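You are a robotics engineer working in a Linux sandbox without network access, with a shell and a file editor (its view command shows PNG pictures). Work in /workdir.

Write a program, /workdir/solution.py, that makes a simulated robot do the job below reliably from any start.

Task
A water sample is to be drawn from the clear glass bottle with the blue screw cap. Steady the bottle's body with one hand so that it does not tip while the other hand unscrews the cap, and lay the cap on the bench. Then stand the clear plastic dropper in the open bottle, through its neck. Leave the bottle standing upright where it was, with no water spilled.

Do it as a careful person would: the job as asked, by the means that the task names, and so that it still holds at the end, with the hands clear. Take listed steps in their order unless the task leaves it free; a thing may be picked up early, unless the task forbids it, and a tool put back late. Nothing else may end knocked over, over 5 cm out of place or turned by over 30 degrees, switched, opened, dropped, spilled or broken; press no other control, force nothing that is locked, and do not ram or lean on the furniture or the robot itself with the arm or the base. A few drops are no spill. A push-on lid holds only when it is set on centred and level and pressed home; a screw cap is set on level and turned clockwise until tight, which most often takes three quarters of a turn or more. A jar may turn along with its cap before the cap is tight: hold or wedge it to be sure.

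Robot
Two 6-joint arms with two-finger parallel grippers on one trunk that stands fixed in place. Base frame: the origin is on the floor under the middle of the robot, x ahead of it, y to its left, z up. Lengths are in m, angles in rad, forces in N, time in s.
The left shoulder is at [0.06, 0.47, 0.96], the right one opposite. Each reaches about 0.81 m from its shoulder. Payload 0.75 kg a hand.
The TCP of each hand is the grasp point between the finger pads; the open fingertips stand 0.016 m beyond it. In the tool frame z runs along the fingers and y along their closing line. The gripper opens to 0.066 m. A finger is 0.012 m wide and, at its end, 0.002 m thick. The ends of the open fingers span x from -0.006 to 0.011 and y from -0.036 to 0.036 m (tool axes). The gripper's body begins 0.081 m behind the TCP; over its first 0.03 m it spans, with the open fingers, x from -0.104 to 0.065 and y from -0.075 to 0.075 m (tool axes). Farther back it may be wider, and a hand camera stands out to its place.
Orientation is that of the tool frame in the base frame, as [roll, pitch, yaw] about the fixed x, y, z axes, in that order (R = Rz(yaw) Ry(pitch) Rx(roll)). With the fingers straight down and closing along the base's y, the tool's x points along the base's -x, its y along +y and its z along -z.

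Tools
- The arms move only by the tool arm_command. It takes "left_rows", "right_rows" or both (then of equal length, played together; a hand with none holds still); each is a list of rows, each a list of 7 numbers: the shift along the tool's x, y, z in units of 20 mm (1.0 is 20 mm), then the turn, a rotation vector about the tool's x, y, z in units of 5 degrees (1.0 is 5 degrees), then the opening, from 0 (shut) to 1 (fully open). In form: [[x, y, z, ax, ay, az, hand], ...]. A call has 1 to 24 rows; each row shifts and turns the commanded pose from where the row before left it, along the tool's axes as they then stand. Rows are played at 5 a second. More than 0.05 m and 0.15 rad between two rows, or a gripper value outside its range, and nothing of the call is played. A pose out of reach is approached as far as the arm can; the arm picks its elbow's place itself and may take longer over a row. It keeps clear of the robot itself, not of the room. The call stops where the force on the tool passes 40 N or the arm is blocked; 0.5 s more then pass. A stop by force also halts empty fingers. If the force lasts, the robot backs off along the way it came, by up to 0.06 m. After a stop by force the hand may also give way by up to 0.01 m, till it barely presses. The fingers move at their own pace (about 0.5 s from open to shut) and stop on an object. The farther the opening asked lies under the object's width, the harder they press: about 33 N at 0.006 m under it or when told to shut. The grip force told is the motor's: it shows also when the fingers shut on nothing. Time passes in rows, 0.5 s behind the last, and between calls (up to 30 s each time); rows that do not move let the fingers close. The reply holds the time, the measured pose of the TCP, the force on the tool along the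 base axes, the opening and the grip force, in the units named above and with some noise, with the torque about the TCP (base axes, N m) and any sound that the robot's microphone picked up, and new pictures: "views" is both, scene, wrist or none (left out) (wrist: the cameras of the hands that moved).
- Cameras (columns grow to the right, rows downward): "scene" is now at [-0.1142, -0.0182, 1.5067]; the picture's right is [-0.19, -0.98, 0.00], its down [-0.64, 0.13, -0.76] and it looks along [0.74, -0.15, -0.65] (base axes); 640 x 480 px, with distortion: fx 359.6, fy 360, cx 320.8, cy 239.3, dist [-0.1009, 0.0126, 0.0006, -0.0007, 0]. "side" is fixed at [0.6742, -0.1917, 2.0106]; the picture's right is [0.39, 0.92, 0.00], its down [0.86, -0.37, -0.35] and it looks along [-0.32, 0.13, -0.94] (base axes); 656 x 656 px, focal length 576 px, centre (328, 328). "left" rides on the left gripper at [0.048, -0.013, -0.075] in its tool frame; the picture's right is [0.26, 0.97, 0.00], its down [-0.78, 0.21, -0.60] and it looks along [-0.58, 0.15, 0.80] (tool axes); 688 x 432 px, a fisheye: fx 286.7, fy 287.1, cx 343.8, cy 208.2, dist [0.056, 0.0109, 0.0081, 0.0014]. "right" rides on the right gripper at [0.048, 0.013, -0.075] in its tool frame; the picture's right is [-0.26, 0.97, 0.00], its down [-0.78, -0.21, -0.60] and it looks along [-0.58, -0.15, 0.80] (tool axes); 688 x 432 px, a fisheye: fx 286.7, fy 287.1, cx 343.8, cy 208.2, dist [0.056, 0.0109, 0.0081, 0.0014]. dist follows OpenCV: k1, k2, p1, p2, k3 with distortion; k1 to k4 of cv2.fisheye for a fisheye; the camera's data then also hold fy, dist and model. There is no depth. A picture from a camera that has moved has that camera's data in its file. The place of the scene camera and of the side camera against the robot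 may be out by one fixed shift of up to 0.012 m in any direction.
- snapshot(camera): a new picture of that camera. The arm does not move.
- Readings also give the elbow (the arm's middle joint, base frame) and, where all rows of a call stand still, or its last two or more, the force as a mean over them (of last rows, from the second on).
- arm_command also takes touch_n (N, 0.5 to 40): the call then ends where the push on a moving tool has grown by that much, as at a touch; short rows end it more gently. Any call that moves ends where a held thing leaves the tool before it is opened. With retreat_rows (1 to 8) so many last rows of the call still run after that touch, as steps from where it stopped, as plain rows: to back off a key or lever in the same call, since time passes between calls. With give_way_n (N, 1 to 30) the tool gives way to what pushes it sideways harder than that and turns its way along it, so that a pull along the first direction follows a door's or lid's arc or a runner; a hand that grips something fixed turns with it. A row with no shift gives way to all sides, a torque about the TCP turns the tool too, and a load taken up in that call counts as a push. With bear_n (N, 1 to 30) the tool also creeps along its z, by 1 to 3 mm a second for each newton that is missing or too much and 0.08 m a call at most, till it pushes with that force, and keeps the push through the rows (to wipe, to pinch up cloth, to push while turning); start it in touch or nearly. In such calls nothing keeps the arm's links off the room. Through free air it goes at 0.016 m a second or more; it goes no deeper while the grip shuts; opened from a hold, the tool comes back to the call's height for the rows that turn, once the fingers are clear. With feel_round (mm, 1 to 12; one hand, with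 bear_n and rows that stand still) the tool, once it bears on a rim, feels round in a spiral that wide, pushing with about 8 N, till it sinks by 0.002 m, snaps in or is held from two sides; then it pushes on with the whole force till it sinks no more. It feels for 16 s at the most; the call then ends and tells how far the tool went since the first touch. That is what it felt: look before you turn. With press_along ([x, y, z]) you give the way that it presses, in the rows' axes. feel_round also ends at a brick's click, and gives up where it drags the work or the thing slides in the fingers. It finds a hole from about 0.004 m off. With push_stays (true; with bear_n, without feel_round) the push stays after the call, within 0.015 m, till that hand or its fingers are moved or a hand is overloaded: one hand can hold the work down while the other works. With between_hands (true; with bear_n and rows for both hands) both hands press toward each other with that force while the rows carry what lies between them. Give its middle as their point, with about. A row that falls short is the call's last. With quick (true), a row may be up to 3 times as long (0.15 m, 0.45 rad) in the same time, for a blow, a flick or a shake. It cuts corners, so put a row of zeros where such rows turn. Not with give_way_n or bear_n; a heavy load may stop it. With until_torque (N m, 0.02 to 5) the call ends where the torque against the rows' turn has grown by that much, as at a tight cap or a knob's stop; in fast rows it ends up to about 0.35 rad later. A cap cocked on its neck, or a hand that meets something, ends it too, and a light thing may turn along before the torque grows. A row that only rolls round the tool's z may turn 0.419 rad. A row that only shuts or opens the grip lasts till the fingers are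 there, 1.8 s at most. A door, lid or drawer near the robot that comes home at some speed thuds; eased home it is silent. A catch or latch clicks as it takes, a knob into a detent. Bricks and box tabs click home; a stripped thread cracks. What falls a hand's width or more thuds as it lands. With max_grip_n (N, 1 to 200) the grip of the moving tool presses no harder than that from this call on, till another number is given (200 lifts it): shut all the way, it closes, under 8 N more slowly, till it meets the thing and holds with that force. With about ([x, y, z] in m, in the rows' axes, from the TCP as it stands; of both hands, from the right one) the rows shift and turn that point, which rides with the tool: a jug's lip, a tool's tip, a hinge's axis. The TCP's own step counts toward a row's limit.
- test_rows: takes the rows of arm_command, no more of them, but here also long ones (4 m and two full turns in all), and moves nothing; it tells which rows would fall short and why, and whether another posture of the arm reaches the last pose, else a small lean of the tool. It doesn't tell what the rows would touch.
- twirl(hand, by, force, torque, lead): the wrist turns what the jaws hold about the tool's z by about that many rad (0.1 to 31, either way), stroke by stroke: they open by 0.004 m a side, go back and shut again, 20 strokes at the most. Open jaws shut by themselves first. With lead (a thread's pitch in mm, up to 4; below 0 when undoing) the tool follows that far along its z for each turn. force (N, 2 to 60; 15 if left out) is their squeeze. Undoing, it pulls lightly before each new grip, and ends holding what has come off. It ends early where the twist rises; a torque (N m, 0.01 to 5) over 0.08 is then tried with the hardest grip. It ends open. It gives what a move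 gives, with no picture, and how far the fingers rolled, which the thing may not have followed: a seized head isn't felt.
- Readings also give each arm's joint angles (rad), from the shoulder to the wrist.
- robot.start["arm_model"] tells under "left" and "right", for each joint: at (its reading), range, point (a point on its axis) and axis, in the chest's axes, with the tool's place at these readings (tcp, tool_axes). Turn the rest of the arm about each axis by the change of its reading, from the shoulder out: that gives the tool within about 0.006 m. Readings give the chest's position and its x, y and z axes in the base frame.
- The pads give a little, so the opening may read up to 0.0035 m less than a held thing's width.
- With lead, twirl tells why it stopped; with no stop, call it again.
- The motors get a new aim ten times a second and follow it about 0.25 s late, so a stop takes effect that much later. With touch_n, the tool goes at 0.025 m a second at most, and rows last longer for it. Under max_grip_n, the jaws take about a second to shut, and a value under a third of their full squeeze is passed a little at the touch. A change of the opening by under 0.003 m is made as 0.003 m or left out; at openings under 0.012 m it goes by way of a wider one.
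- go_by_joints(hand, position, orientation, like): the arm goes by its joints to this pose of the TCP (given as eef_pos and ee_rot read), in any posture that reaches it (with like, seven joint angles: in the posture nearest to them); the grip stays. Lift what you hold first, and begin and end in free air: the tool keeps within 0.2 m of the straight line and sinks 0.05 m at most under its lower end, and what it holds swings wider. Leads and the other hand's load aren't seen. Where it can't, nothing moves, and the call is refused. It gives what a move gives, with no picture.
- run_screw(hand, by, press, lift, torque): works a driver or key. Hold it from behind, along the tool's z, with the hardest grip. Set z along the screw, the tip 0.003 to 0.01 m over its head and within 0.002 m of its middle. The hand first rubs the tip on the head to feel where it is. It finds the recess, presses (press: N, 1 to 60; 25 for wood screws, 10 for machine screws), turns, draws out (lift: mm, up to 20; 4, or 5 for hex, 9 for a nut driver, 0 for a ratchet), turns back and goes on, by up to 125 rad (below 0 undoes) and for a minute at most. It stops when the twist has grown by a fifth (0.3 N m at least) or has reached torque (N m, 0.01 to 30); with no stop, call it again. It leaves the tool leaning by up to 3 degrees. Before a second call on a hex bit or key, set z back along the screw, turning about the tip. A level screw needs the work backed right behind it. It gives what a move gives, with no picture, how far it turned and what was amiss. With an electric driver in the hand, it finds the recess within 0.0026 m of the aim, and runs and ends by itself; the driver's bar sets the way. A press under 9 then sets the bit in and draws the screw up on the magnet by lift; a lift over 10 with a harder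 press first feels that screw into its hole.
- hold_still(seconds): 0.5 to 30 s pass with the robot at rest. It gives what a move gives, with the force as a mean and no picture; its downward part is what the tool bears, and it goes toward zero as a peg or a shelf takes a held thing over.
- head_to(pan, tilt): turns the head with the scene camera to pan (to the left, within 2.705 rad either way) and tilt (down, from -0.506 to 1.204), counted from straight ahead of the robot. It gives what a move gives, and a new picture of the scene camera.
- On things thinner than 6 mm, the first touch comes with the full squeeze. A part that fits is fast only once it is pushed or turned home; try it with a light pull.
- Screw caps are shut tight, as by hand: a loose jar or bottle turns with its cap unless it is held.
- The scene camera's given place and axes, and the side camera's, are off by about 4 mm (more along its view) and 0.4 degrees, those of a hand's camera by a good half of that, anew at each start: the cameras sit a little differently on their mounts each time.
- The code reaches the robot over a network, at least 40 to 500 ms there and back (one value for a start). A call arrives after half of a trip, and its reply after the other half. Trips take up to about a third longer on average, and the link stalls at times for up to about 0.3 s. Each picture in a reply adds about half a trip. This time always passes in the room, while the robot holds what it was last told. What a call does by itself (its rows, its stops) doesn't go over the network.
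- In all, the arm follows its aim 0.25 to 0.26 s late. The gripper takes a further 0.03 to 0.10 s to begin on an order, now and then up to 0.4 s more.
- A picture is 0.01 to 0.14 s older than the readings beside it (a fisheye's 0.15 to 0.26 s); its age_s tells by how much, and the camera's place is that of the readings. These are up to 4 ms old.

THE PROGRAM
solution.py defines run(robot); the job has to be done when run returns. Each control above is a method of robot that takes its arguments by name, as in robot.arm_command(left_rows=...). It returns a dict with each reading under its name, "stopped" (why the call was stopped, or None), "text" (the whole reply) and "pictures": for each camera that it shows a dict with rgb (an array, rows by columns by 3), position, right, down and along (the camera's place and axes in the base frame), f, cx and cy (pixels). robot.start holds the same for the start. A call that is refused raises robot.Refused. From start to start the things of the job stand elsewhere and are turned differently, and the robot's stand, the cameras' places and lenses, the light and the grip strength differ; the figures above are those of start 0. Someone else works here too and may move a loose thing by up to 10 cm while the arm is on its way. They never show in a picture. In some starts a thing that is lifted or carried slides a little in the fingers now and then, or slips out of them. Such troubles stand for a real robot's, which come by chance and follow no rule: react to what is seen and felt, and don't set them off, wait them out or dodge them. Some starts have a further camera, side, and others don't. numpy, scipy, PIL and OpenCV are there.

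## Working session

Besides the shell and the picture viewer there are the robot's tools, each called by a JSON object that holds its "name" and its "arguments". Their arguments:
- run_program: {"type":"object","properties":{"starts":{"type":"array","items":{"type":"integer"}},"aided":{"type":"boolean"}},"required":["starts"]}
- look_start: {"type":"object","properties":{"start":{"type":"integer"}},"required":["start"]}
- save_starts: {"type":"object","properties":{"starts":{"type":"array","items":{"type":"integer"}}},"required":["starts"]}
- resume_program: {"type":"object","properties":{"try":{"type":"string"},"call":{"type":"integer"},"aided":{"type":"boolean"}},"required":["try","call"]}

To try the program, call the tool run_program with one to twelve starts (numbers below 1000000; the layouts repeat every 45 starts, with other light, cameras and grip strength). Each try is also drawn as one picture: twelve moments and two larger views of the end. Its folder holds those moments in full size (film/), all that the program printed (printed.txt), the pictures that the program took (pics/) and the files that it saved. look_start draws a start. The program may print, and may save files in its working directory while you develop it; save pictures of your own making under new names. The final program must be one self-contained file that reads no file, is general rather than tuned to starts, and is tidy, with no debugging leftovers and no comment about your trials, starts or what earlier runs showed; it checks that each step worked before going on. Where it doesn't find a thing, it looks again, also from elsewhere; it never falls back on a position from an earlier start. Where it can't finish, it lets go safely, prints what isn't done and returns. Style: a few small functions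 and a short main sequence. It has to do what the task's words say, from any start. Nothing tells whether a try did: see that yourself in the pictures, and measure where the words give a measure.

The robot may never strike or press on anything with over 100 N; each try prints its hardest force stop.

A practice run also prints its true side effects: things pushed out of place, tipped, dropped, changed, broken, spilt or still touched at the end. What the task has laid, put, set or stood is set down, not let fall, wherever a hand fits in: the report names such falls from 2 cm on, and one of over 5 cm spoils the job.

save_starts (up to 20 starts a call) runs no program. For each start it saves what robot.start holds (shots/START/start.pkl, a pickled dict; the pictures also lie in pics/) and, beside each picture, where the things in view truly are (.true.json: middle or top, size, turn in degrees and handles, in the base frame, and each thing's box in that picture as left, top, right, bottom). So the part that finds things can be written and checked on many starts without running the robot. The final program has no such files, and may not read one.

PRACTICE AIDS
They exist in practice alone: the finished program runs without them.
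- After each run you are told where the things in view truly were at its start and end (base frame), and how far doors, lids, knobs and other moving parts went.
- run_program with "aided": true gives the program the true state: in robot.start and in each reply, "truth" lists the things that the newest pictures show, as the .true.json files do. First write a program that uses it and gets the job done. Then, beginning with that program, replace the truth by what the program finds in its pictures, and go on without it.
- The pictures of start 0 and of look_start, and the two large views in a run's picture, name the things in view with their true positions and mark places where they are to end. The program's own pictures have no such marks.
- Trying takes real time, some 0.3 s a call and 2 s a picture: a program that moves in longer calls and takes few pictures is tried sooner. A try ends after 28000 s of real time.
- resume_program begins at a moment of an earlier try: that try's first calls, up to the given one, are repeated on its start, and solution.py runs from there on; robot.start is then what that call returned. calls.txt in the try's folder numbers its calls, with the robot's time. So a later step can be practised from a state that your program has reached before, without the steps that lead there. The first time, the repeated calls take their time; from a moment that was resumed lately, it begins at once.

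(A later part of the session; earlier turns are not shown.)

```bash
cd /workdir/dev; wc -l head.py vision.py motion.py plan.py job.py dev_tail.py; cat build.sh; cat head.py vision.py
```

```text
   76 head.py
  280 vision.py
  219 motion.py
  152 plan.py
  327 job.py
   65 dev_tail.py
 1119 total
cd /workdir/dev; cat head.py vision.py motion.py plan.py job.py "$@" > ../solution.py; python3 -c "import ast;ast.parse(open('../solution.py').read())"
from itertools import product

import cv2
import numpy as np
from scipy.ndimage import map_coordinates
from scipy.optimize import least_squares
from scipy.spatial.transform import Rotation

UP = np.array([0.0, 0.0, 1.0])
BENCH = 0.910
BOTTLE_RADIUS, MOUTH_LEVEL = 0.035, BENCH + 0.136
RIM_RADIUS, WATER_RADIUS, WATER_LEVEL = 0.017, 0.0325, BENCH + 0.032
CAP_RADIUS, CAP_HEIGHT, CAP_LEVEL = 0.0235, 0.026, BENCH + 0.129
DROPPER_LEVEL = BENCH + 0.0065
DROPPER_SHAPE = np.array([[-77.5, 0], [-75.5, 3.5], [-72, 5.5], [-66, 6.5], [-40, 6.5], [-31, 3.8], [25, 3.7],
                          [77.5, 1.8]]) * 1e-3
FINGER_EDGES = np.array([[[14.9, 47, -15], [8.7, 33.4, 16], [-1.5, 33.4, 16], [-7.7, 33, -15]],
                         [[-3.5, -33, -15], [-1.5, -33.4, 16], [8.7, -33.4, 16], [14.9, -47, -15]]]) * 1e-3
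BULB_GRIP, GRIP_DEPTH = -0.058, 0.0095
VEIL_WEIGHTS = np.float32([[5.6, -40, -20], [5.6, 0, 40], [5.6, 40, -20]])

UPPER_ARM, ELBOW_KINK, FOREARM, HAND = np.hypot(0.05955, 0.3), np.arctan2(0.05955, 0.3), 0.3, 0.2
JOINT_LOW = np.array([-3.0, -1.7, 0.40, -2.97, -1.75, -2.97])
JOINT_HIGH = np.array([3.0, 1.15, 2.7, 2.97, 2.12, 2.97])
STICTION = np.array([2.5, 19.0, 7.0, 1.5, 3.5, 3.0]) * 1e-3
MOST_SAG = np.array([15, 60, 40, 15, 25, 15]) * 1e-3
PARKED = np.array([0, -0.337, 1.585, 0, 1.9, 0])
STROKE = 2.2
FULL_OPENING = 0.066


class Failure(Exception):
    pass


def rot(axis, angle):
    c, s = np.cos(angle), np.sin(angle)
    return np.array({"x": [[1, 0, 0], [0, c, -s], [0, s, c]],
                     "y": [[c, 0, s], [0, 1, 0], [-s, 0, c]],
                     "z": [[c, -s, 0], [s, c, 0], [0, 0, 1]]}[axis], float)


def rotvec(matrix):
    return Rotation.from_matrix(matrix).as_rotvec()


def matrix(vector):
    return Rotation.from_rotvec(vector).as_matrix()


def level(azimuth):
    return np.stack([np.cos(azimuth), np.sin(azimuth), 0 * azimuth], -1)


def aim(azimuth, pitch, roll=0.0):
    return rot("z", azimuth) @ rot("y", pitch + np.pi / 2) @ rot("z", roll)


def at_height(point, z):
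    return np.array([point[0], point[1], z])


def apart(a, b):
    return np.linalg.norm((np.asarray(a) - b)[..., :2], axis=-1)


def grid(centre, reach, step):
    reach = np.broadcast_to(reach, 2)
    xs, ys = (c + np.arange(-round(r / step), round(r / step) + 1) * step for c, r in zip(centre, reach))
    return np.stack(np.meshgrid(xs, ys, [centre[2]], indexing="ij"), -1)[:, :, 0]


def blur(image, sigma):
    return cv2.GaussianBlur(image, (0, 0), sigma)


def unclip(rgb):
    """Restores the channels that overexposure has cut off, going by the hue of the brightest sound pixels."""
    clipped = blur(rgb, 1) > 248
    sound = rgb[~clipped.any(2)]
    hue = np.median(sound[sound.sum(1) >= np.percentile(sound.sum(1), 85)], axis=0)
    return np.where(clipped, (rgb / hue).max(2, keepdims=True) * hue, rgb)


class View:
    def __init__(self, picture):
        self.rgb = unclip(picture["rgb"].astype(np.float32))
        self.origin = np.array(picture["position"], float)
        self.axes = Rotation.from_matrix([picture[k] for k in ("right", "down", "along")]).as_matrix()
        self.focal = np.array([picture["f"], picture.get("fy", picture["f"])])
        self.centre = np.array([picture["cx"], picture["cy"]])
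        self.dist = np.array(picture.get("dist", np.zeros(5)), float)
        self.fisheye = picture.get("model") == "fisheye"
        self.grey = self.rgb.mean(2)
        white = np.median(self.rgb[self.grey >= np.percentile(self.grey, 65)], axis=0)
        self.colour = (self.rgb + 6) / (white + 6)
        smooth = blur(self.colour, 1.2)
        black = (smooth.max(2) < 0.42) & (np.ptp(smooth, axis=2) < 0.09)
        self.black = cv2.morphologyEx(black.astype(np.uint8), cv2.MORPH_OPEN, np.ones((7, 7)))

    def project(self, points):
        x, y, z = np.moveaxis((points - self.origin) @ self.axes.T, -1, 0)
        k = self.dist
        if self.fisheye:
            r = np.hypot(x, y) + 1e-12
            t = np.arctan2(r, z)
            gain = t * np.polyval([*k[3::-1], 1], t * t) / r
            flat = x * gain, y * gain
        else:
            x, y = x / np.maximum(z, 1e-3), y / np.maximum(z, 1e-3)
            r2 = x * x + y * y
            gain = np.polyval([k[4], k[1], k[0], 1], np.minimum(r2, 2))
            flat = (x * gain + 2 * k[2] * x * y + k[3] * (r2 + 2 * x * x),
                    y * gain + 2 * k[3] * x * y + k[2] * (r2 + 2 * y * y))
        return np.stack(flat, -1) * self.focal + self.centre

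    def rays(self, pixels):
        flat = (pixels - self.centre) / self.focal
        r = t = np.linalg.norm(flat, axis=-1, keepdims=True) + 1e-12
        for _ in range(12):
            t = (t + r / np.polyval([*self.dist[3::-1], 1], t * t)) / 2
        return np.concatenate([flat / r * np.sin(t), np.cos(t)], -1) @ self.axes

    def sample(self, image, points, outside=0.0):
        uv = self.project(points).astype(np.float32)
        return cv2.remap(image, uv[..., 0], uv[..., 1], cv2.INTER_LINEAR, borderValue=outside)

    def blueness(self):
        c = blur(self.colour, 0.7)
        return (c[..., 2] - c[..., 0]) / (c[..., 2] + c[..., 0])

    def tint(self):
        c = np.log(self.colour)
        return np.maximum(c[..., 2] - c[..., 0] - 0.3 * np.maximum(c.mean(2), -0.4), -0.5)

    def dark_lines(self):
        return 0.3 * cv2.morphologyEx(np.log(blur(self.grey, 0.6) + 10), cv2.MORPH_BLACKHAT, np.ones((9, 9)))

    def slopes(self, image, sigma):
        """Which way the image rises, wherever it clearly does, away from the robot's black parts."""
        slopes = np.stack(np.gradient(blur(image, sigma))[::-1], -1)
        free = 1 - cv2.dilate(self.black, np.ones((7, 7)))
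        return (slopes * (free / (np.linalg.norm(slopes, axis=2) + 0.01 / sigma))[..., None]).astype(np.float32)

    def behind_bottle(self, points, bottle):
        ray = points - self.origin
        nearest = ray[..., :2] @ (bottle - self.origin)[:2] / (ray[..., :2] ** 2).sum(-1)
        share = np.clip(nearest, np.clip((CAP_LEVEL - self.origin[2]) / ray[..., 2], 0, 1), 1)
        return apart(self.origin + ray * share[..., None], bottle) < BOTTLE_RADIUS + 0.01

    def straight_edges(self):
        log = blur(np.log(self.grey + 10), 1.0)
        gx, gy = cv2.Scharr(log, -1, 1, 0), cv2.Scharr(log, -1, 0, 1)
        xx, xy, yy = blur(gx * gx, 4), blur(gx * gy, 4), blur(gy * gy, 4)
        coherence = np.hypot(xx - yy, 2 * xy) / (xx + yy + 1e-9)
        free = cv2.erode(1 - self.black, np.ones((23, 23)), borderValue=0) > 0
        use = free & (coherence > 0.6) & (gx * gx + gy * gy > xx + yy)
        pixels, across = np.argwhere(use)[:, ::-1], np.arctan2(2 * xy, xx - yy)[use] / 2
        rays = self.rays(pixels)
        normals = np.cross(rays, self.rays(pixels + level(across + np.pi / 2)[:, :2]))
        return rays, normals / np.linalg.norm(normals, axis=1, keepdims=True), coherence[use] ** 2

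    def misalignment(self, turn):
        """The rotation that makes the straight edges in the picture run along the room's axes."""
        rays, normals, trust = self.straight_edges()
        each = np.arange(len(rays))
        for spread in np.radians(np.r_[np.geomspace(5, 0.8, 20), [0.8] * 5]):
            n, lever = normals @ turn.T, np.sqrt(1.00001 - (rays @ turn.T) ** 2)
            axis = np.abs(n / lever).argmin(1)
            miss, J = (n / lever)[each, axis], np.cross(n, np.eye(3)[axis]) / lever[each, axis, None]
            weighted = J.T * trust / (1 + (miss / spread) ** 2) ** 2
            turn = matrix(-np.linalg.solve(weighted @ J + 0.1 * np.eye(3), weighted @ miss)) @ turn
        return turn


class Bench:
    STEP = 0.004

    def __init__(self, view, bottle):
        self.points = grid([0.48, 0, BENCH], [0.32, 0.6], self.STEP)
        colour = view.sample(blur(view.colour, 0.8), self.points)
        tile = (colour.min(2) > 0.45) & (np.ptp(colour, axis=2) < 0.16)
        tile = cv2.morphologyEx(tile.astype(np.uint8), cv2.MORPH_OPEN, np.ones((5, 5)))
        labels = cv2.connectedComponents(tile, connectivity=4)[1]
        around = (apart(self.points, bottle) < 0.15) & (labels > 0)
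        tile = (labels == np.bincount(labels[around], minlength=2).argmax()).astype(np.uint8)
        top = cv2.fillConvexPoly(np.zeros_like(tile), cv2.convexHull(cv2.findNonZero(tile)), 1)
        tile |= top & view.behind_bottle(self.points, bottle)
        things = cv2.erode(top, np.ones((7, 7))) & (1 - tile)
        self.room = self.distance(tile)
        self.bare = (self.distance(1 - top) < 0.05) & (self.distance(1 - things) > 0.012)

    def distance(self, mask):
        return cv2.distanceTransform(mask, cv2.DIST_L2, 5) * self.STEP

    def value(self, field, points):
        index = (points[..., :2] - self.points[0, 0, :2]) / self.STEP
        return map_coordinates(field, np.moveaxis(np.atleast_2d(index), -1, 0), order=1, mode="nearest")


def cap_outline(view, centre):
    """Offsets from the cap's middle to evenly spaced points of its silhouette."""
    ring = level(np.linspace(0, 2 * np.pi, 48, endpoint=False)) * CAP_RADIUS
    rims = np.vstack([ring * 0.985 + UP * CAP_HEIGHT / 2, ring - UP * CAP_HEIGHT / 2])
    uv = view.project(centre + rims)
    hull = cv2.convexHull(uv.astype(np.float32), returnPoints=False)[:, 0]
    hull = np.r_[hull, hull[0]]
    run = np.r_[0, np.cumsum(np.linalg.norm(np.diff(uv[hull], axis=0), axis=1))]
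    even = np.linspace(0, run[-1], 48, endpoint=False)
    return np.stack([np.interp(even, run, rims[hull, i]) for i in range(3)], 1)


def circle(radius, z):
    return level(np.linspace(0, 2 * np.pi, 40, endpoint=False)) * radius + (z - CAP_LEVEL) * UP


def cap_marks(view, centre):
    """Weighted outlines, each with an image that falls off across it."""
    return [(1.0, View.blueness, cap_outline(view, centre))]


def water_marks(view, centre):
    slope = (view.origin[2] - WATER_LEVEL) / apart(view.origin, centre)
    shown = 0.2 < slope < 2 and 15 < view.project(at_height(centre, WATER_LEVEL))[1] < len(view.grey) - 15
    return [(0.5, View.tint, circle(WATER_RADIUS, WATER_LEVEL)[::-1])] if shown else []


def capped_marks(view, centre):
    return cap_marks(view, centre) + water_marks(view, centre)


def open_marks(view, centre):
    rims = circle(RIM_RADIUS + 0.002, MOUTH_LEVEL)[::-1], circle(RIM_RADIUS - 0.002, MOUTH_LEVEL)
    return [(0.5, View.dark_lines, rim) for rim in rims] + water_marks(view, centre)


def outward(view, points, along):
    normals = (view.project(points + 0.01 * along) - view.project(points))[:, ::-1] * [1, -1]
    return normals / np.linalg.norm(normals, axis=1, keepdims=True)


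def locate(view, marks, guess, reach):
    """The place near the guess where the marks fit best, and how well."""
    scale, centre = view.focal[0] / np.linalg.norm(guess - view.origin), guess
    for reach, step, rise in ((reach, 0.004, 2), (0.006, 0.0015, 3), (0.0015, 0.0005, 3)):
        points = grid(centre, reach, step).reshape(-1, 1, 3) + np.arange(-rise, rise + 1)[:, None] * step * UP
        points, score, total = points.reshape(-1, 3), 0, 0
        for weight, image, outline in marks(view, centre):
            slopes = view.slopes(image(view), max(0.8, 0.5 * step * scale))
            normals = outward(view, centre + outline, np.roll(outline, -1, 0) - np.roll(outline, 1, 0))
            fits = [(view.sample(slopes, part[:, None] + outline) * normals).sum(2).mean(1)
                    for part in np.array_split(points, len(points) // 20000 + 1)]
            score, total = score - weight * np.concatenate(fits), total + weight
        best = (score / total - 0.05 * ((points[:, 2] - guess[2]) / 0.012) ** 2).argmax()
        centre = points[best]
    return centre, score[best] / total


def fit_edges(view, image, offsets, along, centre, span, contrast):
    """Shifts an outline onto the nearest falling edges of the image; also gives the share that lies on them."""
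    uv, normals = view.project(centre + offsets), outward(view, centre + offsets, along)
    probes = uv[:, None] + np.arange(-span, span, 0.25)[:, None] * normals[:, None]
    profile = map_coordinates(image, probes.T[::-1], order=1, mode="nearest").T
    drop = profile[:, :-8] - profile[:, 8:]
    edge, clear = probes[np.arange(len(uv)), drop.argmax(1) + 4], drop.max(1) > contrast
    if clear.mean() < 0.25:
        return centre, 0.0
    fit = least_squares(lambda c: ((view.project(c + offsets) - edge) * normals).sum(1)[clear], centre,
                        loss="cauchy", f_scale=max(0.4, 0.075 * span), x_scale=0.001)
    return fit.x, (np.abs(fit.fun) < 1.2).sum() / len(uv)


def fit_fingers(view, tcp, R, side):
    """Where the TCP seems to be, going by the outline of the open fingers."""
    corners = FINGER_EDGES * [1, side, 1] @ R.T
    offsets = np.linspace(corners[:, :-1], corners[:, 1:], 14)[1:-1]
    along = np.broadcast_to(-side * np.diff(corners, axis=1), offsets.shape)
    dark = -blur(np.log(view.grey + 10), 0.6)
    for span in (24, 14, 8, 4, 4):
        tcp, share = fit_edges(view, dark, offsets.reshape(-1, 3), along.reshape(-1, 3), tcp, span, 0.2)
    return tcp, share


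def dropper_edge():
    s = np.linspace(DROPPER_SHAPE[0, 0], DROPPER_SHAPE[-1, 0], 156)
    edge = np.stack([s, np.interp(s, *DROPPER_SHAPE.T)], 1)
    along = np.gradient(edge, axis=0)
    return edge, np.stack([along[:, 1], -along[:, 0]], 1) / 0.155


def spot_dropper(view, centre, reach, heading, allowed, step=0.002):
    points = grid(centre, np.add(reach, 0.08), step)
    tint = blur(view.sample(view.tint(), points), max(0.0013 / step, 0.9))
    slope = np.stack(np.gradient(tint, step * 1e3), -1)
    hidden = view.sample(cv2.dilate(view.black, np.ones((5, 5))), points, 1)
    seen = (cv2.dilate(hidden, np.ones((5, 5))) == 0) & allowed(points)
    slope = (slope / (np.linalg.norm(slope, axis=2, keepdims=True) + 0.004) * seen[..., None]).astype(np.float32)
    edge, inward = dropper_edge()
    half = int(0.08 / step)
    found = []
    for angle in np.radians(np.arange(0, 360, 3)) if heading is None else heading + np.radians(np.arange(-12, 13)):
        sides = []
        for mirror in ([1, 1], [1, -1]):
            turn = rot("z", angle)[:2, :2]
            kernel = np.zeros((2 * half + 1, 2 * half + 1, 2), np.float32)
            i, j = np.round(edge * mirror @ turn.T / step + half).astype(int).T
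            np.add.at(kernel, (i, j), inward * mirror @ turn.T)
            sides.append(cv2.matchTemplate(slope, kernel, cv2.TM_CCORR))
        score = np.minimum(*sides)
        i, j = np.unravel_index(score.argmax(), score.shape)
        found.append((score[i, j], points[i + half, j + half], angle))
    score, *dropper = max(found, key=lambda candidate: candidate[0])
    return score, dropper


def veil_score(view, points, radii):
    """How much of a clear tube shows along each row of points: it pulls what lies behind it toward a pale grey."""
    colour = blur(view.colour, 0.8)
    veiled = (0.42 * colour ** 2.2 + np.float32([0.36, 0.39, 0.385])) ** (1 / 2.2)
    colour, veiled = colour @ VEIL_WEIGHTS, veiled @ VEIL_WEIGHTS
    fingers = (blur(view.colour, 1).max(2) < 0.55) & cv2.dilate(view.black, np.ones((15, 15)))
    free = 1 - cv2.dilate(fingers, np.ones((5, 5)))
    distance = np.linalg.norm(points - view.origin, axis=2, keepdims=True)
    across = np.cross(points[:, -1:] - points[:, :1], points[:, :1] - view.origin)
    across /= np.linalg.norm(across, axis=2, keepdims=True)
    score = 0
    for side in (across, -across):
        inner = points + side * np.maximum(radii[:, None] - 0.015 * distance, 0)
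        outer = points + side * (radii[:, None] + 0.008 * distance)
        misses = (cv2.blur(view.sample(colour, inner) - view.sample(image, outer), (5, 1)) for image in (veiled, colour))
        tube, nothing = (np.exp(-0.5 * (miss ** 2).sum(2)) for miss in misses)
        score = score + (tube - nothing) * view.sample(free, outer) * view.sample(free, inner)
    return (score * np.linalg.norm(np.gradient(view.project(points), axis=1), axis=2)).sum(1)


def seats(lean):
    """The ways in which the dropper may sit in the fingers: grip point and axis in the tool's frame, and how odd each is."""
    pivot, yaw, aside = np.array(list(product(range(-25, 26), np.arange(-6, 6.1, 0.5), range(-2, 3)))).T
    axes = np.stack([-np.cos(lean + np.radians(pivot)), np.radians(yaw), np.sin(lean + np.radians(pivot))], 1)
    return np.outer(aside, [0, 0.001, 0]) + GRIP_DEPTH * UP, axes, np.abs(pivot - 1) + 3 * np.abs(yaw)


def held_score(view, p, R, grips, axes):
    stem = np.arange(-0.025, 0.0775, 0.001)
    points = p + (grips[:, None] + (stem[:, None] - BULB_GRIP - 0.005) * axes[:, None]) @ R.T
    return veil_score(view, points, np.interp(stem, *DROPPER_SHAPE.T))


def paled_rim(view, centre, turn):
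    """The length over which something pale lies before the mouth's black rim, that far round from its far side."""
    arc = np.arctan2(*(centre - view.origin)[1::-1]) + turn + np.linspace(-1.2, 1.2, 41)
    radii = RIM_RADIUS + np.linspace(-0.003, 0.003, 13)[:, None, None]
    rim = centre + (MOUTH_LEVEL - CAP_LEVEL) * UP + radii * level(arc)
    return 0.001 * (view.sample(view.colour.mean(2), rim).min(0) > 0.42).sum()
```

```bash
cd /workdir/dev; cat motion.py plan.py
```

```text
class Rig:
    def __init__(self, robot):
        self.robot, self.state = robot, dict(robot.start)

    def call(self, tool, **arguments):
        reply = getattr(self.robot, tool)(**arguments)
        self.state.update(reply)
        return reply

    def snapshot(self, camera):
        return View(self.call("snapshot", camera=camera)["pictures"][camera])


class Arm:
    def __init__(self, rig, name):
        self.rig, self.name = rig, name
        self.side = 1 if name == "left" else -1
        self.signs = np.array([-self.side, 1, 1, -self.side, 1, -self.side])
        self.shoulder = np.array(rig.state["chest position"]) + rig.state["arm_model"][name]["point"][1]
        self.twist, self.shift = np.eye(3), np.zeros(3)
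        self.bias, self.slack = np.zeros(6), np.zeros(6)
        self.command, self.opening = self.read_pose(), 1.0
        self.mount, self.mount_trust = np.zeros(3), 0.7
        self.check_mount(View(rig.state["pictures"][name]))

    def reading(self, key):
        return self.rig.state[f"{self.name}_{key}"]

    def read_pose(self):
        return np.array(self.reading("eef_pos")), Rotation.from_euler("xyz", self.reading("ee_rot")).as_matrix()

    def as_read(self, p, R):
        read = self.twist.T @ R
        return p - self.shift + HAND * (read - R)[:, 2], read

    def pose(self):
        p, read = self.read_pose()
        R = self.twist @ read
        return p + self.shift + HAND * (R - read)[:, 2], R

    def joints(self):
        return self.refine(np.delete(self.reading("joint angles"), 2) * self.signs, *self.read_pose())

    def bearing(self, point):
        return np.arctan2(*(point - self.shoulder)[1::-1])

    def check_mount(self, view):
        """Finds how far the camera sits off its given place on the hand."""
        p, R = self.read_pose()
        seen, trust = fit_fingers(view, p, R, self.side)
        if self.opening == 1 and trust >= self.mount_trust:
            self.mount, self.mount_trust = (p - seen) @ R, trust

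    def look(self):
        view = self.rig.snapshot(self.name)
        self.check_mount(view)
        twist = view.misalignment(self.twist)
        if np.linalg.norm(rotvec(twist)) < 0.16:
            self.twist = twist
        p, R = self.pose()
        view.origin = p + R @ self.mount + self.twist @ (view.origin - self.read_pose()[0])
        view.axes = view.axes @ self.twist.T
        return view

    def forward(self, q):
        R = rot("z", q[0]) @ rot("y", q[1])
        p = self.shoulder + R @ [0.05955, 0, 0.3]
        R = R @ rot("y", q[2] - np.pi / 2)
        p = p + R[:, 0] * FOREARM
        R = R @ rot("x", q[3]) @ rot("y", q[4]) @ rot("x", q[5])
        return p + R[:, 0] * HAND, R @ rot("y", np.pi / 2)

    def refine(self, q, p, R):
        """Joints next to q for a pose next to its own; the forearm does not roll while the wrist is straight."""
        def miss(q):
            p1, R1 = self.forward(q)
            return np.r_[p - p1, 0.2 * rotvec(R @ R1.T)]
        damping = np.diag([1e-4] * 3 + [1e-4 if abs(q[4]) > 0.12 else 1] + [1e-4] * 2)
        for _ in range(2):
            e = miss(q)
            J = np.stack([(e - miss(q + 1e-5 * d)) / 1e-5 for d in np.eye(6)], 1)
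            q = q + np.linalg.solve(J.T @ J + damping, J.T @ e)
        return q

    def inverse(self, p, R):
        """The joints for a pose; NaN where it is out of reach."""
        p, R = self.as_read(p, R)
        w = p - HAND * R[:, 2] - self.shoulder
        d = np.linalg.norm(w)
        if not 0.1 < d < UPPER_ARM + FOREARM:
            return np.full(6, np.nan)
        lift = np.arccos((UPPER_ARM ** 2 + d * d - FOREARM ** 2) / (2 * UPPER_ARM * d))
        bend = np.arccos((UPPER_ARM ** 2 + FOREARM ** 2 - d * d) / (2 * UPPER_ARM * FOREARM))
        q = [np.arctan2(w[1], w[0]), np.arccos(w[2] / d) - lift - ELBOW_KINK, np.pi - bend + ELBOW_KINK]
        M = (rot("z", q[0]) @ rot("y", q[1] + q[2] - np.pi / 2)).T @ R @ rot("y", -np.pi / 2)
        return np.array([*q, np.arctan2(M[1, 0], -M[2, 0]), np.arccos(M[0, 0].clip(-1, 1)), np.arctan2(*M[0, 1:])])

    def line(self, p, R, step):
        q = self.joints()
        (p0, R0), (p, R) = self.forward(q), self.as_read(p, R)
        turn = rotvec(R0.T @ R)
        n = int(max(np.linalg.norm(p - p0) / step, np.linalg.norm(turn) / (6 * step))) + 1
        path = []
        for s in np.arange(1, n + 1) / n:
            q = np.clip(self.refine(q, p0 + s * (p - p0), R0 @ matrix(s * turn)), JOINT_LOW - 0.05, JOINT_HIGH + 0.05)
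            path.append(q)
        return path

    def rows_to(self, q):
        (p0, R0), (p, R) = self.command, self.forward(q)
        turn = rotvec(R0.T @ R)
        n = int(max(np.linalg.norm(p - p0) / 0.045, np.linalg.norm(turn) / 0.14)) + 1
        self.command = p, R
        return [[*map(float, (R0 @ matrix(turn * i / n)).T @ (p - p0) / n / 0.02),
                 *map(float, np.degrees(turn) / n / 5), self.opening] for i in range(n)]

    def rest(self, count):
        return [[0.0] * 6 + [self.opening]] * count

    def play(self, rows):
        for i in range(0, len(rows), 24):
            reply = self.rig.call("arm_command", **{self.name + "_rows": rows[i:i + 24]})
            if reply["stopped"]:
                self.command, self.slack = self.read_pose(), np.clip(-self.bias / STICTION, -1, 1)
                if "left the tool" in reply["stopped"]:
                    raise Failure(f"what the {self.name} hand held has slipped out")
                return False
            if "out of reach" in reply["text"]:
                self.rebase()
                return False
        return True

    def rebase(self):
        self.command = self.forward(self.joints() + self.bias + STICTION * self.slack)

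    def settle(self, start, learn):
        """Splits the gap between command and joints into their steady sag and their friction."""
        now = self.joints()
        offset = self.refine(now, *self.command) - now
        if learn:
            slid = (np.abs(now - start) > 0.004) & (np.abs(self.slack) > 0.99)
            held = np.clip(self.bias, offset - STICTION, offset + STICTION)
            self.bias = np.clip(np.where(slid, offset - STICTION * self.slack, held), -MOST_SAG, MOST_SAG)
        self.slack = np.clip((offset - self.bias) / STICTION, -1, 1)
        if learn:
            self.rebase()

    def follow(self, path, learn=True):
        start = last = self.joints()
        rows = []
        for q in path:
            moving = np.abs(q - last) > 6e-4
            slack = np.where(moving, np.sign(q - last), self.slack)
            if not rows and np.max(np.abs(slack - self.slack) * STICTION) > 0.008:
                rows += self.rows_to(last + self.bias + STICTION * slack)
            self.slack, last = slack, np.where(moving, q, last)
            rows += self.rows_to(q + self.bias + STICTION * slack)
        done = self.play(rows + self.rest(1))
        if done:
            self.settle(start, learn)
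        return done

    def move(self, p, R, step=0.015, tries=1, learn=True):
        for _ in range(tries):
            if not any(self.follow(self.line(p, R, step), learn) for _ in range(2)):
                raise Failure(f"the {self.name} arm is blocked")
            reached, turned = self.pose()
            if np.linalg.norm(reached - p) < 0.0018 and np.linalg.norm(rotvec(turned @ R.T)) < 0.015:
                break

    def touch_down(self, p, R):
        """Sinks past a pose in small steps until the bench stops the hand, then takes the push off."""
        self.move(p + 0.012 * UP, R, step=0.01, tries=3)
        for height in np.arange(0.008, -0.01, -0.0025):
            before = self.pose()[0][2]
            self.move(p + height * UP, R, learn=False)
            if self.pose()[0][2] > max(before - 0.0012, p[2] + height + 0.003):
                break
        self.slack = np.zeros(6)
        self.play(self.rows_to(self.joints() + self.bias))

    def rise(self, z):
        p, R = self.pose()
        if p[2] < z - 0.01:
            self.move(at_height(p, z), R, step=0.01)

    def travel(self, goal):
        """Goes from one posture to another in an arc over the things on the bench."""
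        start = self.joints()
        size = np.abs(goal - start).max()
        share = np.linspace(0, 1, int(size / 0.08) + 4)[1:, None]
        arc = min(0.3, 0.15 * size) * np.sin(np.pi * share) * [0, -1, 0, 0, 0, 0]
        if not self.follow(start + share * (goal - start) + arc):
            raise Failure(f"the {self.name} arm is blocked")

    def reach(self, p, R):
        goal = self.inverse(p, R)
        if np.isnan(goal).any():
            raise Failure(f"the {self.name} arm does not reach that far")
        self.travel(goal.clip(JOINT_LOW, JOINT_HIGH))

    def park(self):
        self.travel(PARKED)

    def roll(self, angle):
        count = int(abs(angle) / 0.25) + 1
        self.command = self.command[0], self.command[1] @ rot("z", angle)
        return self.play([[0.0] * 5 + [float(np.degrees(angle) / count / 5), self.opening]] * count)

    def grip(self, width):
        self.opening = float(np.clip(width / FULL_OPENING, 0, 1))
        any(self.play(self.rest(3)) for _ in range(2))
        return self.reading("width")

    def check_held(self, width, thing):
        if self.reading("width") < width:
            raise Failure(f"the {thing} is not in the hand")


BODY_LEVEL, NECK_LEVEL, HOLD_PITCH, HOLD_DEPTH = BENCH + 0.093, BENCH + 0.124, 0.1, 0.005
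HAND_BOXES = np.array([[[-0.012, -0.036, -0.03], [0.014, 0.036, 0.016]],
                       [[-0.022, -0.07, -0.081], [0.025, 0.07, -0.03]],
                       [[-0.104, -0.03, -0.15], [0.065, 0.03, -0.075]],
                       [[-0.04, -0.075, -0.2], [0.04, 0.075, -0.081]]])


def cheapest(options):
    return min(options, key=lambda option: option[0])


def off_segment(points, a, b):
    share = ((points - a) * (b - a))[..., :2].sum(-1) / (apart(a, b) ** 2 + 1e-9)
    return apart(points, a + np.clip(share, 0, 1)[..., None] * (b - a))


def dropper_points(dropper):
    return dropper[0] + np.linspace(-0.0775, 0.0775, 9)[:, None] * level(dropper[1])


def clearance(p, R, bottle):
    heights = np.linspace(0.02, 0.125, 8)
    local = (at_height(bottle, BENCH) + heights[:, None] * UP - p) @ R
    outside = np.maximum(HAND_BOXES[:, :1] - local, local - HAND_BOXES[:, 1:]).clip(0)
    return (np.linalg.norm(outside, axis=2) - np.interp(heights, [0.085, 0.115], [BOTTLE_RADIUS, 0.02])).min()


def strain(arm, poses):
    """How near a way through these poses comes to the joints' limits or to a straight wrist."""
    path = np.array([arm.inverse(*pose) for pose in poses])
    margin = np.minimum(path - JOINT_LOW, JOINT_HIGH - path)
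    if not (margin.min() > 0 and np.all(np.abs(np.diff(path, axis=0)) < 0.9)):
        return np.inf
    cramped = ([0.2, 0.2, 0.5, 0.2, 0.2, 0.2] - margin).max()
    return 3 * max(cramped, 0.3 - path[:, 4].min(), 0) + 0.1 * abs(path[0, 3])


def hold_pose(arm, bottle, back=HOLD_DEPTH, z=NECK_LEVEL, pitch=HOLD_PITCH):
    """The hand lies in the arm's own plane, so that the wrist can pass through straight."""
    askew = np.arctan2(*(arm.twist @ aim(arm.bearing(bottle), HOLD_PITCH))[1::-1, 2]) - arm.bearing(bottle)
    azimuth = arm.bearing(bottle) + askew * (1 - (HAND + back) / apart(bottle, arm.shoulder))
    return at_height(bottle - back * level(azimuth), z), aim(azimuth, pitch)


def lookout_pose(arm, bottle):
    far = np.interp(apart(bottle, arm.shoulder), [0.5, 0.72], [0, 1])
    return hold_pose(arm, bottle, 0.1 + 0.07 * far, 1.17 - 0.05 * far, 1.1 - 0.3 * far)


def survey_pose(arm, point):
    azimuth, pitch = arm.bearing(point), np.interp(apart(point, arm.shoulder), [0.45, 0.75], [np.pi / 2, 0.9])
    return at_height(point - (0.05 + 0.18 / np.tan(pitch)) * level(azimuth), BENCH + 0.19), aim(azimuth, pitch)


def pick_poses(arm, dropper, along, lean, side, turn):
    centre, heading = dropper
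    R = matrix(side * level(heading)) @ aim(heading + turn, np.pi / 2 - lean)
    grip = centre + along * level(heading) - GRIP_DEPTH * R[:, 2]
    return [(grip + 0.17 * UP - 0.07 * level(arm.bearing(grip)), R), (grip - 0.06 * R[:, 2], R), (grip, R)]


def cap_poses(arm, place):
    azimuth = arm.bearing(place)
    R, p = aim(azimuth, np.pi / 2), at_height(place, BENCH + 0.02)
    above = at_height(p - max(apart(p, arm.shoulder) - 0.45, 0) * level(azimuth), 1.1)
    return [(above, R), (p + 0.04 * UP, R), (p, R)]


def insert_poses(arm, bottle, lean, swing, seat=None):
    """Poses that hang the dropper plumb over the mouth and lower it in."""
    R = aim(arm.bearing(bottle) + swing, lean, np.pi)
    grip, axis = seat or (GRIP_DEPTH * UP, -UP @ R)
    R = matrix(np.cross(UP, R @ axis)) @ R
    return [(at_height(bottle, MOUTH_LEVEL + z) - R @ grip, R) for z in (0.18, 0.158, 0.085, 0.014)]


def plan_spot(arms, bench, bottle, dropper):
    options = [(np.inf, None, None, None, None)]
    spots = np.vstack([bottle, grid([0.42, 0, CAP_LEVEL], [0.1, 0.26], 0.01).reshape(-1, 3)])
    for (twister, holder), spot in product((arms, arms[::-1]), spots):
        carrier = holder if apart([bottle, spot], holder.shoulder).max() < 0.72 else twister
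        stretch = max(apart(spot, twister.shoulder) - 0.478, apart(spot, holder.shoulder) - 0.76,
                      apart(bottle, carrier.shoulder) - 0.74)
        if stretch < 0.025 and apart(spot, twister.shoulder) > 0.43:
            room = bench.value(bench.room, np.linspace(bottle, spot, 20))
            crowding = 3 * (np.linspace(min(room[0], 0.06), 0.06, 20) - room).max().clip(0)
            crowding += (0.065 - off_segment(dropper_points(dropper), bottle, spot).min()).clip(0)
            effort = apart(bottle, spot) + apart(spot, holder.shoulder) / 2 + 0.25 * (carrier is twister)
            options.append((effort + 20 * (crowding + max(stretch, 0)), spot, carrier, holder, twister))
    return cheapest(options)[1:]


def plan_cap_place(arm, bench, bottle, home, dropper):
    """A free place off the dropper, off the bottle's way home and off the hand's way to the bottle."""
    places = grid([0.42, 0, BENCH], [0.16, 0.4], 0.01).reshape(-1, 3)
    to_hand = arm.shoulder if apart(bottle, home) > 0.03 else bottle
    lack = np.max([apart(places, arm.shoulder) - 0.52, 0.05 - bench.value(bench.room, places),
                   0.14 - apart(places, bottle), 0.1 - off_segment(places, bottle, home),
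                   0.09 - off_segment(places, bottle, to_hand), 0.09 - off_segment(places, home, to_hand),
                   0.1 - apart(places[:, None], dropper_points(dropper)).min(1)], axis=0)
    return places[(20 * lack.clip(0) + apart(places, bottle)).argmin()]


def plan_insert(arm, bottle, lean):
    return min((strain(arm, insert_poses(arm, bottle, lean, swing)) + 0.2 * abs(swing), swing)
               for swing in (-0.9, -0.6, -0.35, 0.35, 0.6, 0.9))


def pick_strain(arm, dropper, bottle, grip):
    poses = pick_poses(arm, dropper, *grip)
    cost = strain(arm, poses)
    if np.isfinite(cost):
        way = np.vstack([np.linspace(poses[0][0], poses[1][0], 4), poses[2][0]])
        cost += 100 * max(0.022 - min(clearance(p, poses[0][1], bottle) for p in way), 0)
    return cost + 2 * abs(grip[2])


def plan_pick(arms, dropper, bottle):
    options = []
    for arm, lean in product(arms, (0.0, 0.17, 0.35, 0.52, 0.7)):
        ahead = plan_insert(arm, bottle, lean)[0] + 0.6 * abs(lean - 0.15)
        grips = [(BULB_GRIP, lean, side, 0) for side in (0, -0.15, 0.15)]
        options += [(ahead + pick_strain(arm, dropper, bottle, grip), arm, grip) for grip in grips]
    return cheapest(options)


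def plan_fetch(arms, dropper, bottle):
    grips = product((-0.055, -0.02, 0.015), (0.0, 0.25, 0.5, 0.7), (0, -0.15, 0.15, -0.3, 0.3), (0, np.pi))
    return cheapest([(pick_strain(arm, dropper, bottle, grip) + 3 * abs(grip[0] + 0.055) + 0.2 * grip[1], arm, grip)
                     for grip in grips for arm in arms])


def plan_lay(arms, arm, grip, bench, dropper, bottle, cap):
    """The nearest place to lay the dropper from which it can be taken for the bottle."""
    centre, heading = dropper
    moves = product(grid(centre, 0.24, 0.03).reshape(-1, 3), np.arange(-2, 2.1, 0.4))
    options = [(np.inf, None)]
    for place, turn in sorted(moves, key=lambda move: apart(move[0], centre) + 0.08 * abs(move[1])):
        way = [(centre + s * (place - centre), heading + s * turn) for s in np.linspace(0, 1, 6)]
        points = np.array([dropper_points(step) for step in way])
        if bench.value(bench.room, points[-1]).min() < 0.025 or apart(points[-1], cap).min() < 0.065 \
                or apart(points[1:], bottle).min() < 0.06:
            continue
        poses = [pick_poses(arm, step, *grip)[2] for step in way]
        cost = strain(arm, poses) - strain(arm, poses[:1]) + pick_strain(arm, way[-1], bottle, grip) - 2 * abs(grip[2])
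        if cost < 0.8 and min(clearance(*pose, bottle) for pose in poses[1:]) > 0.015:
            options.append((max(cost, plan_pick(arms, way[-1], bottle)[0]), way[-1]))
            if options[-1][0] < 0.4:
                break
    return cheapest(options)[1]
```

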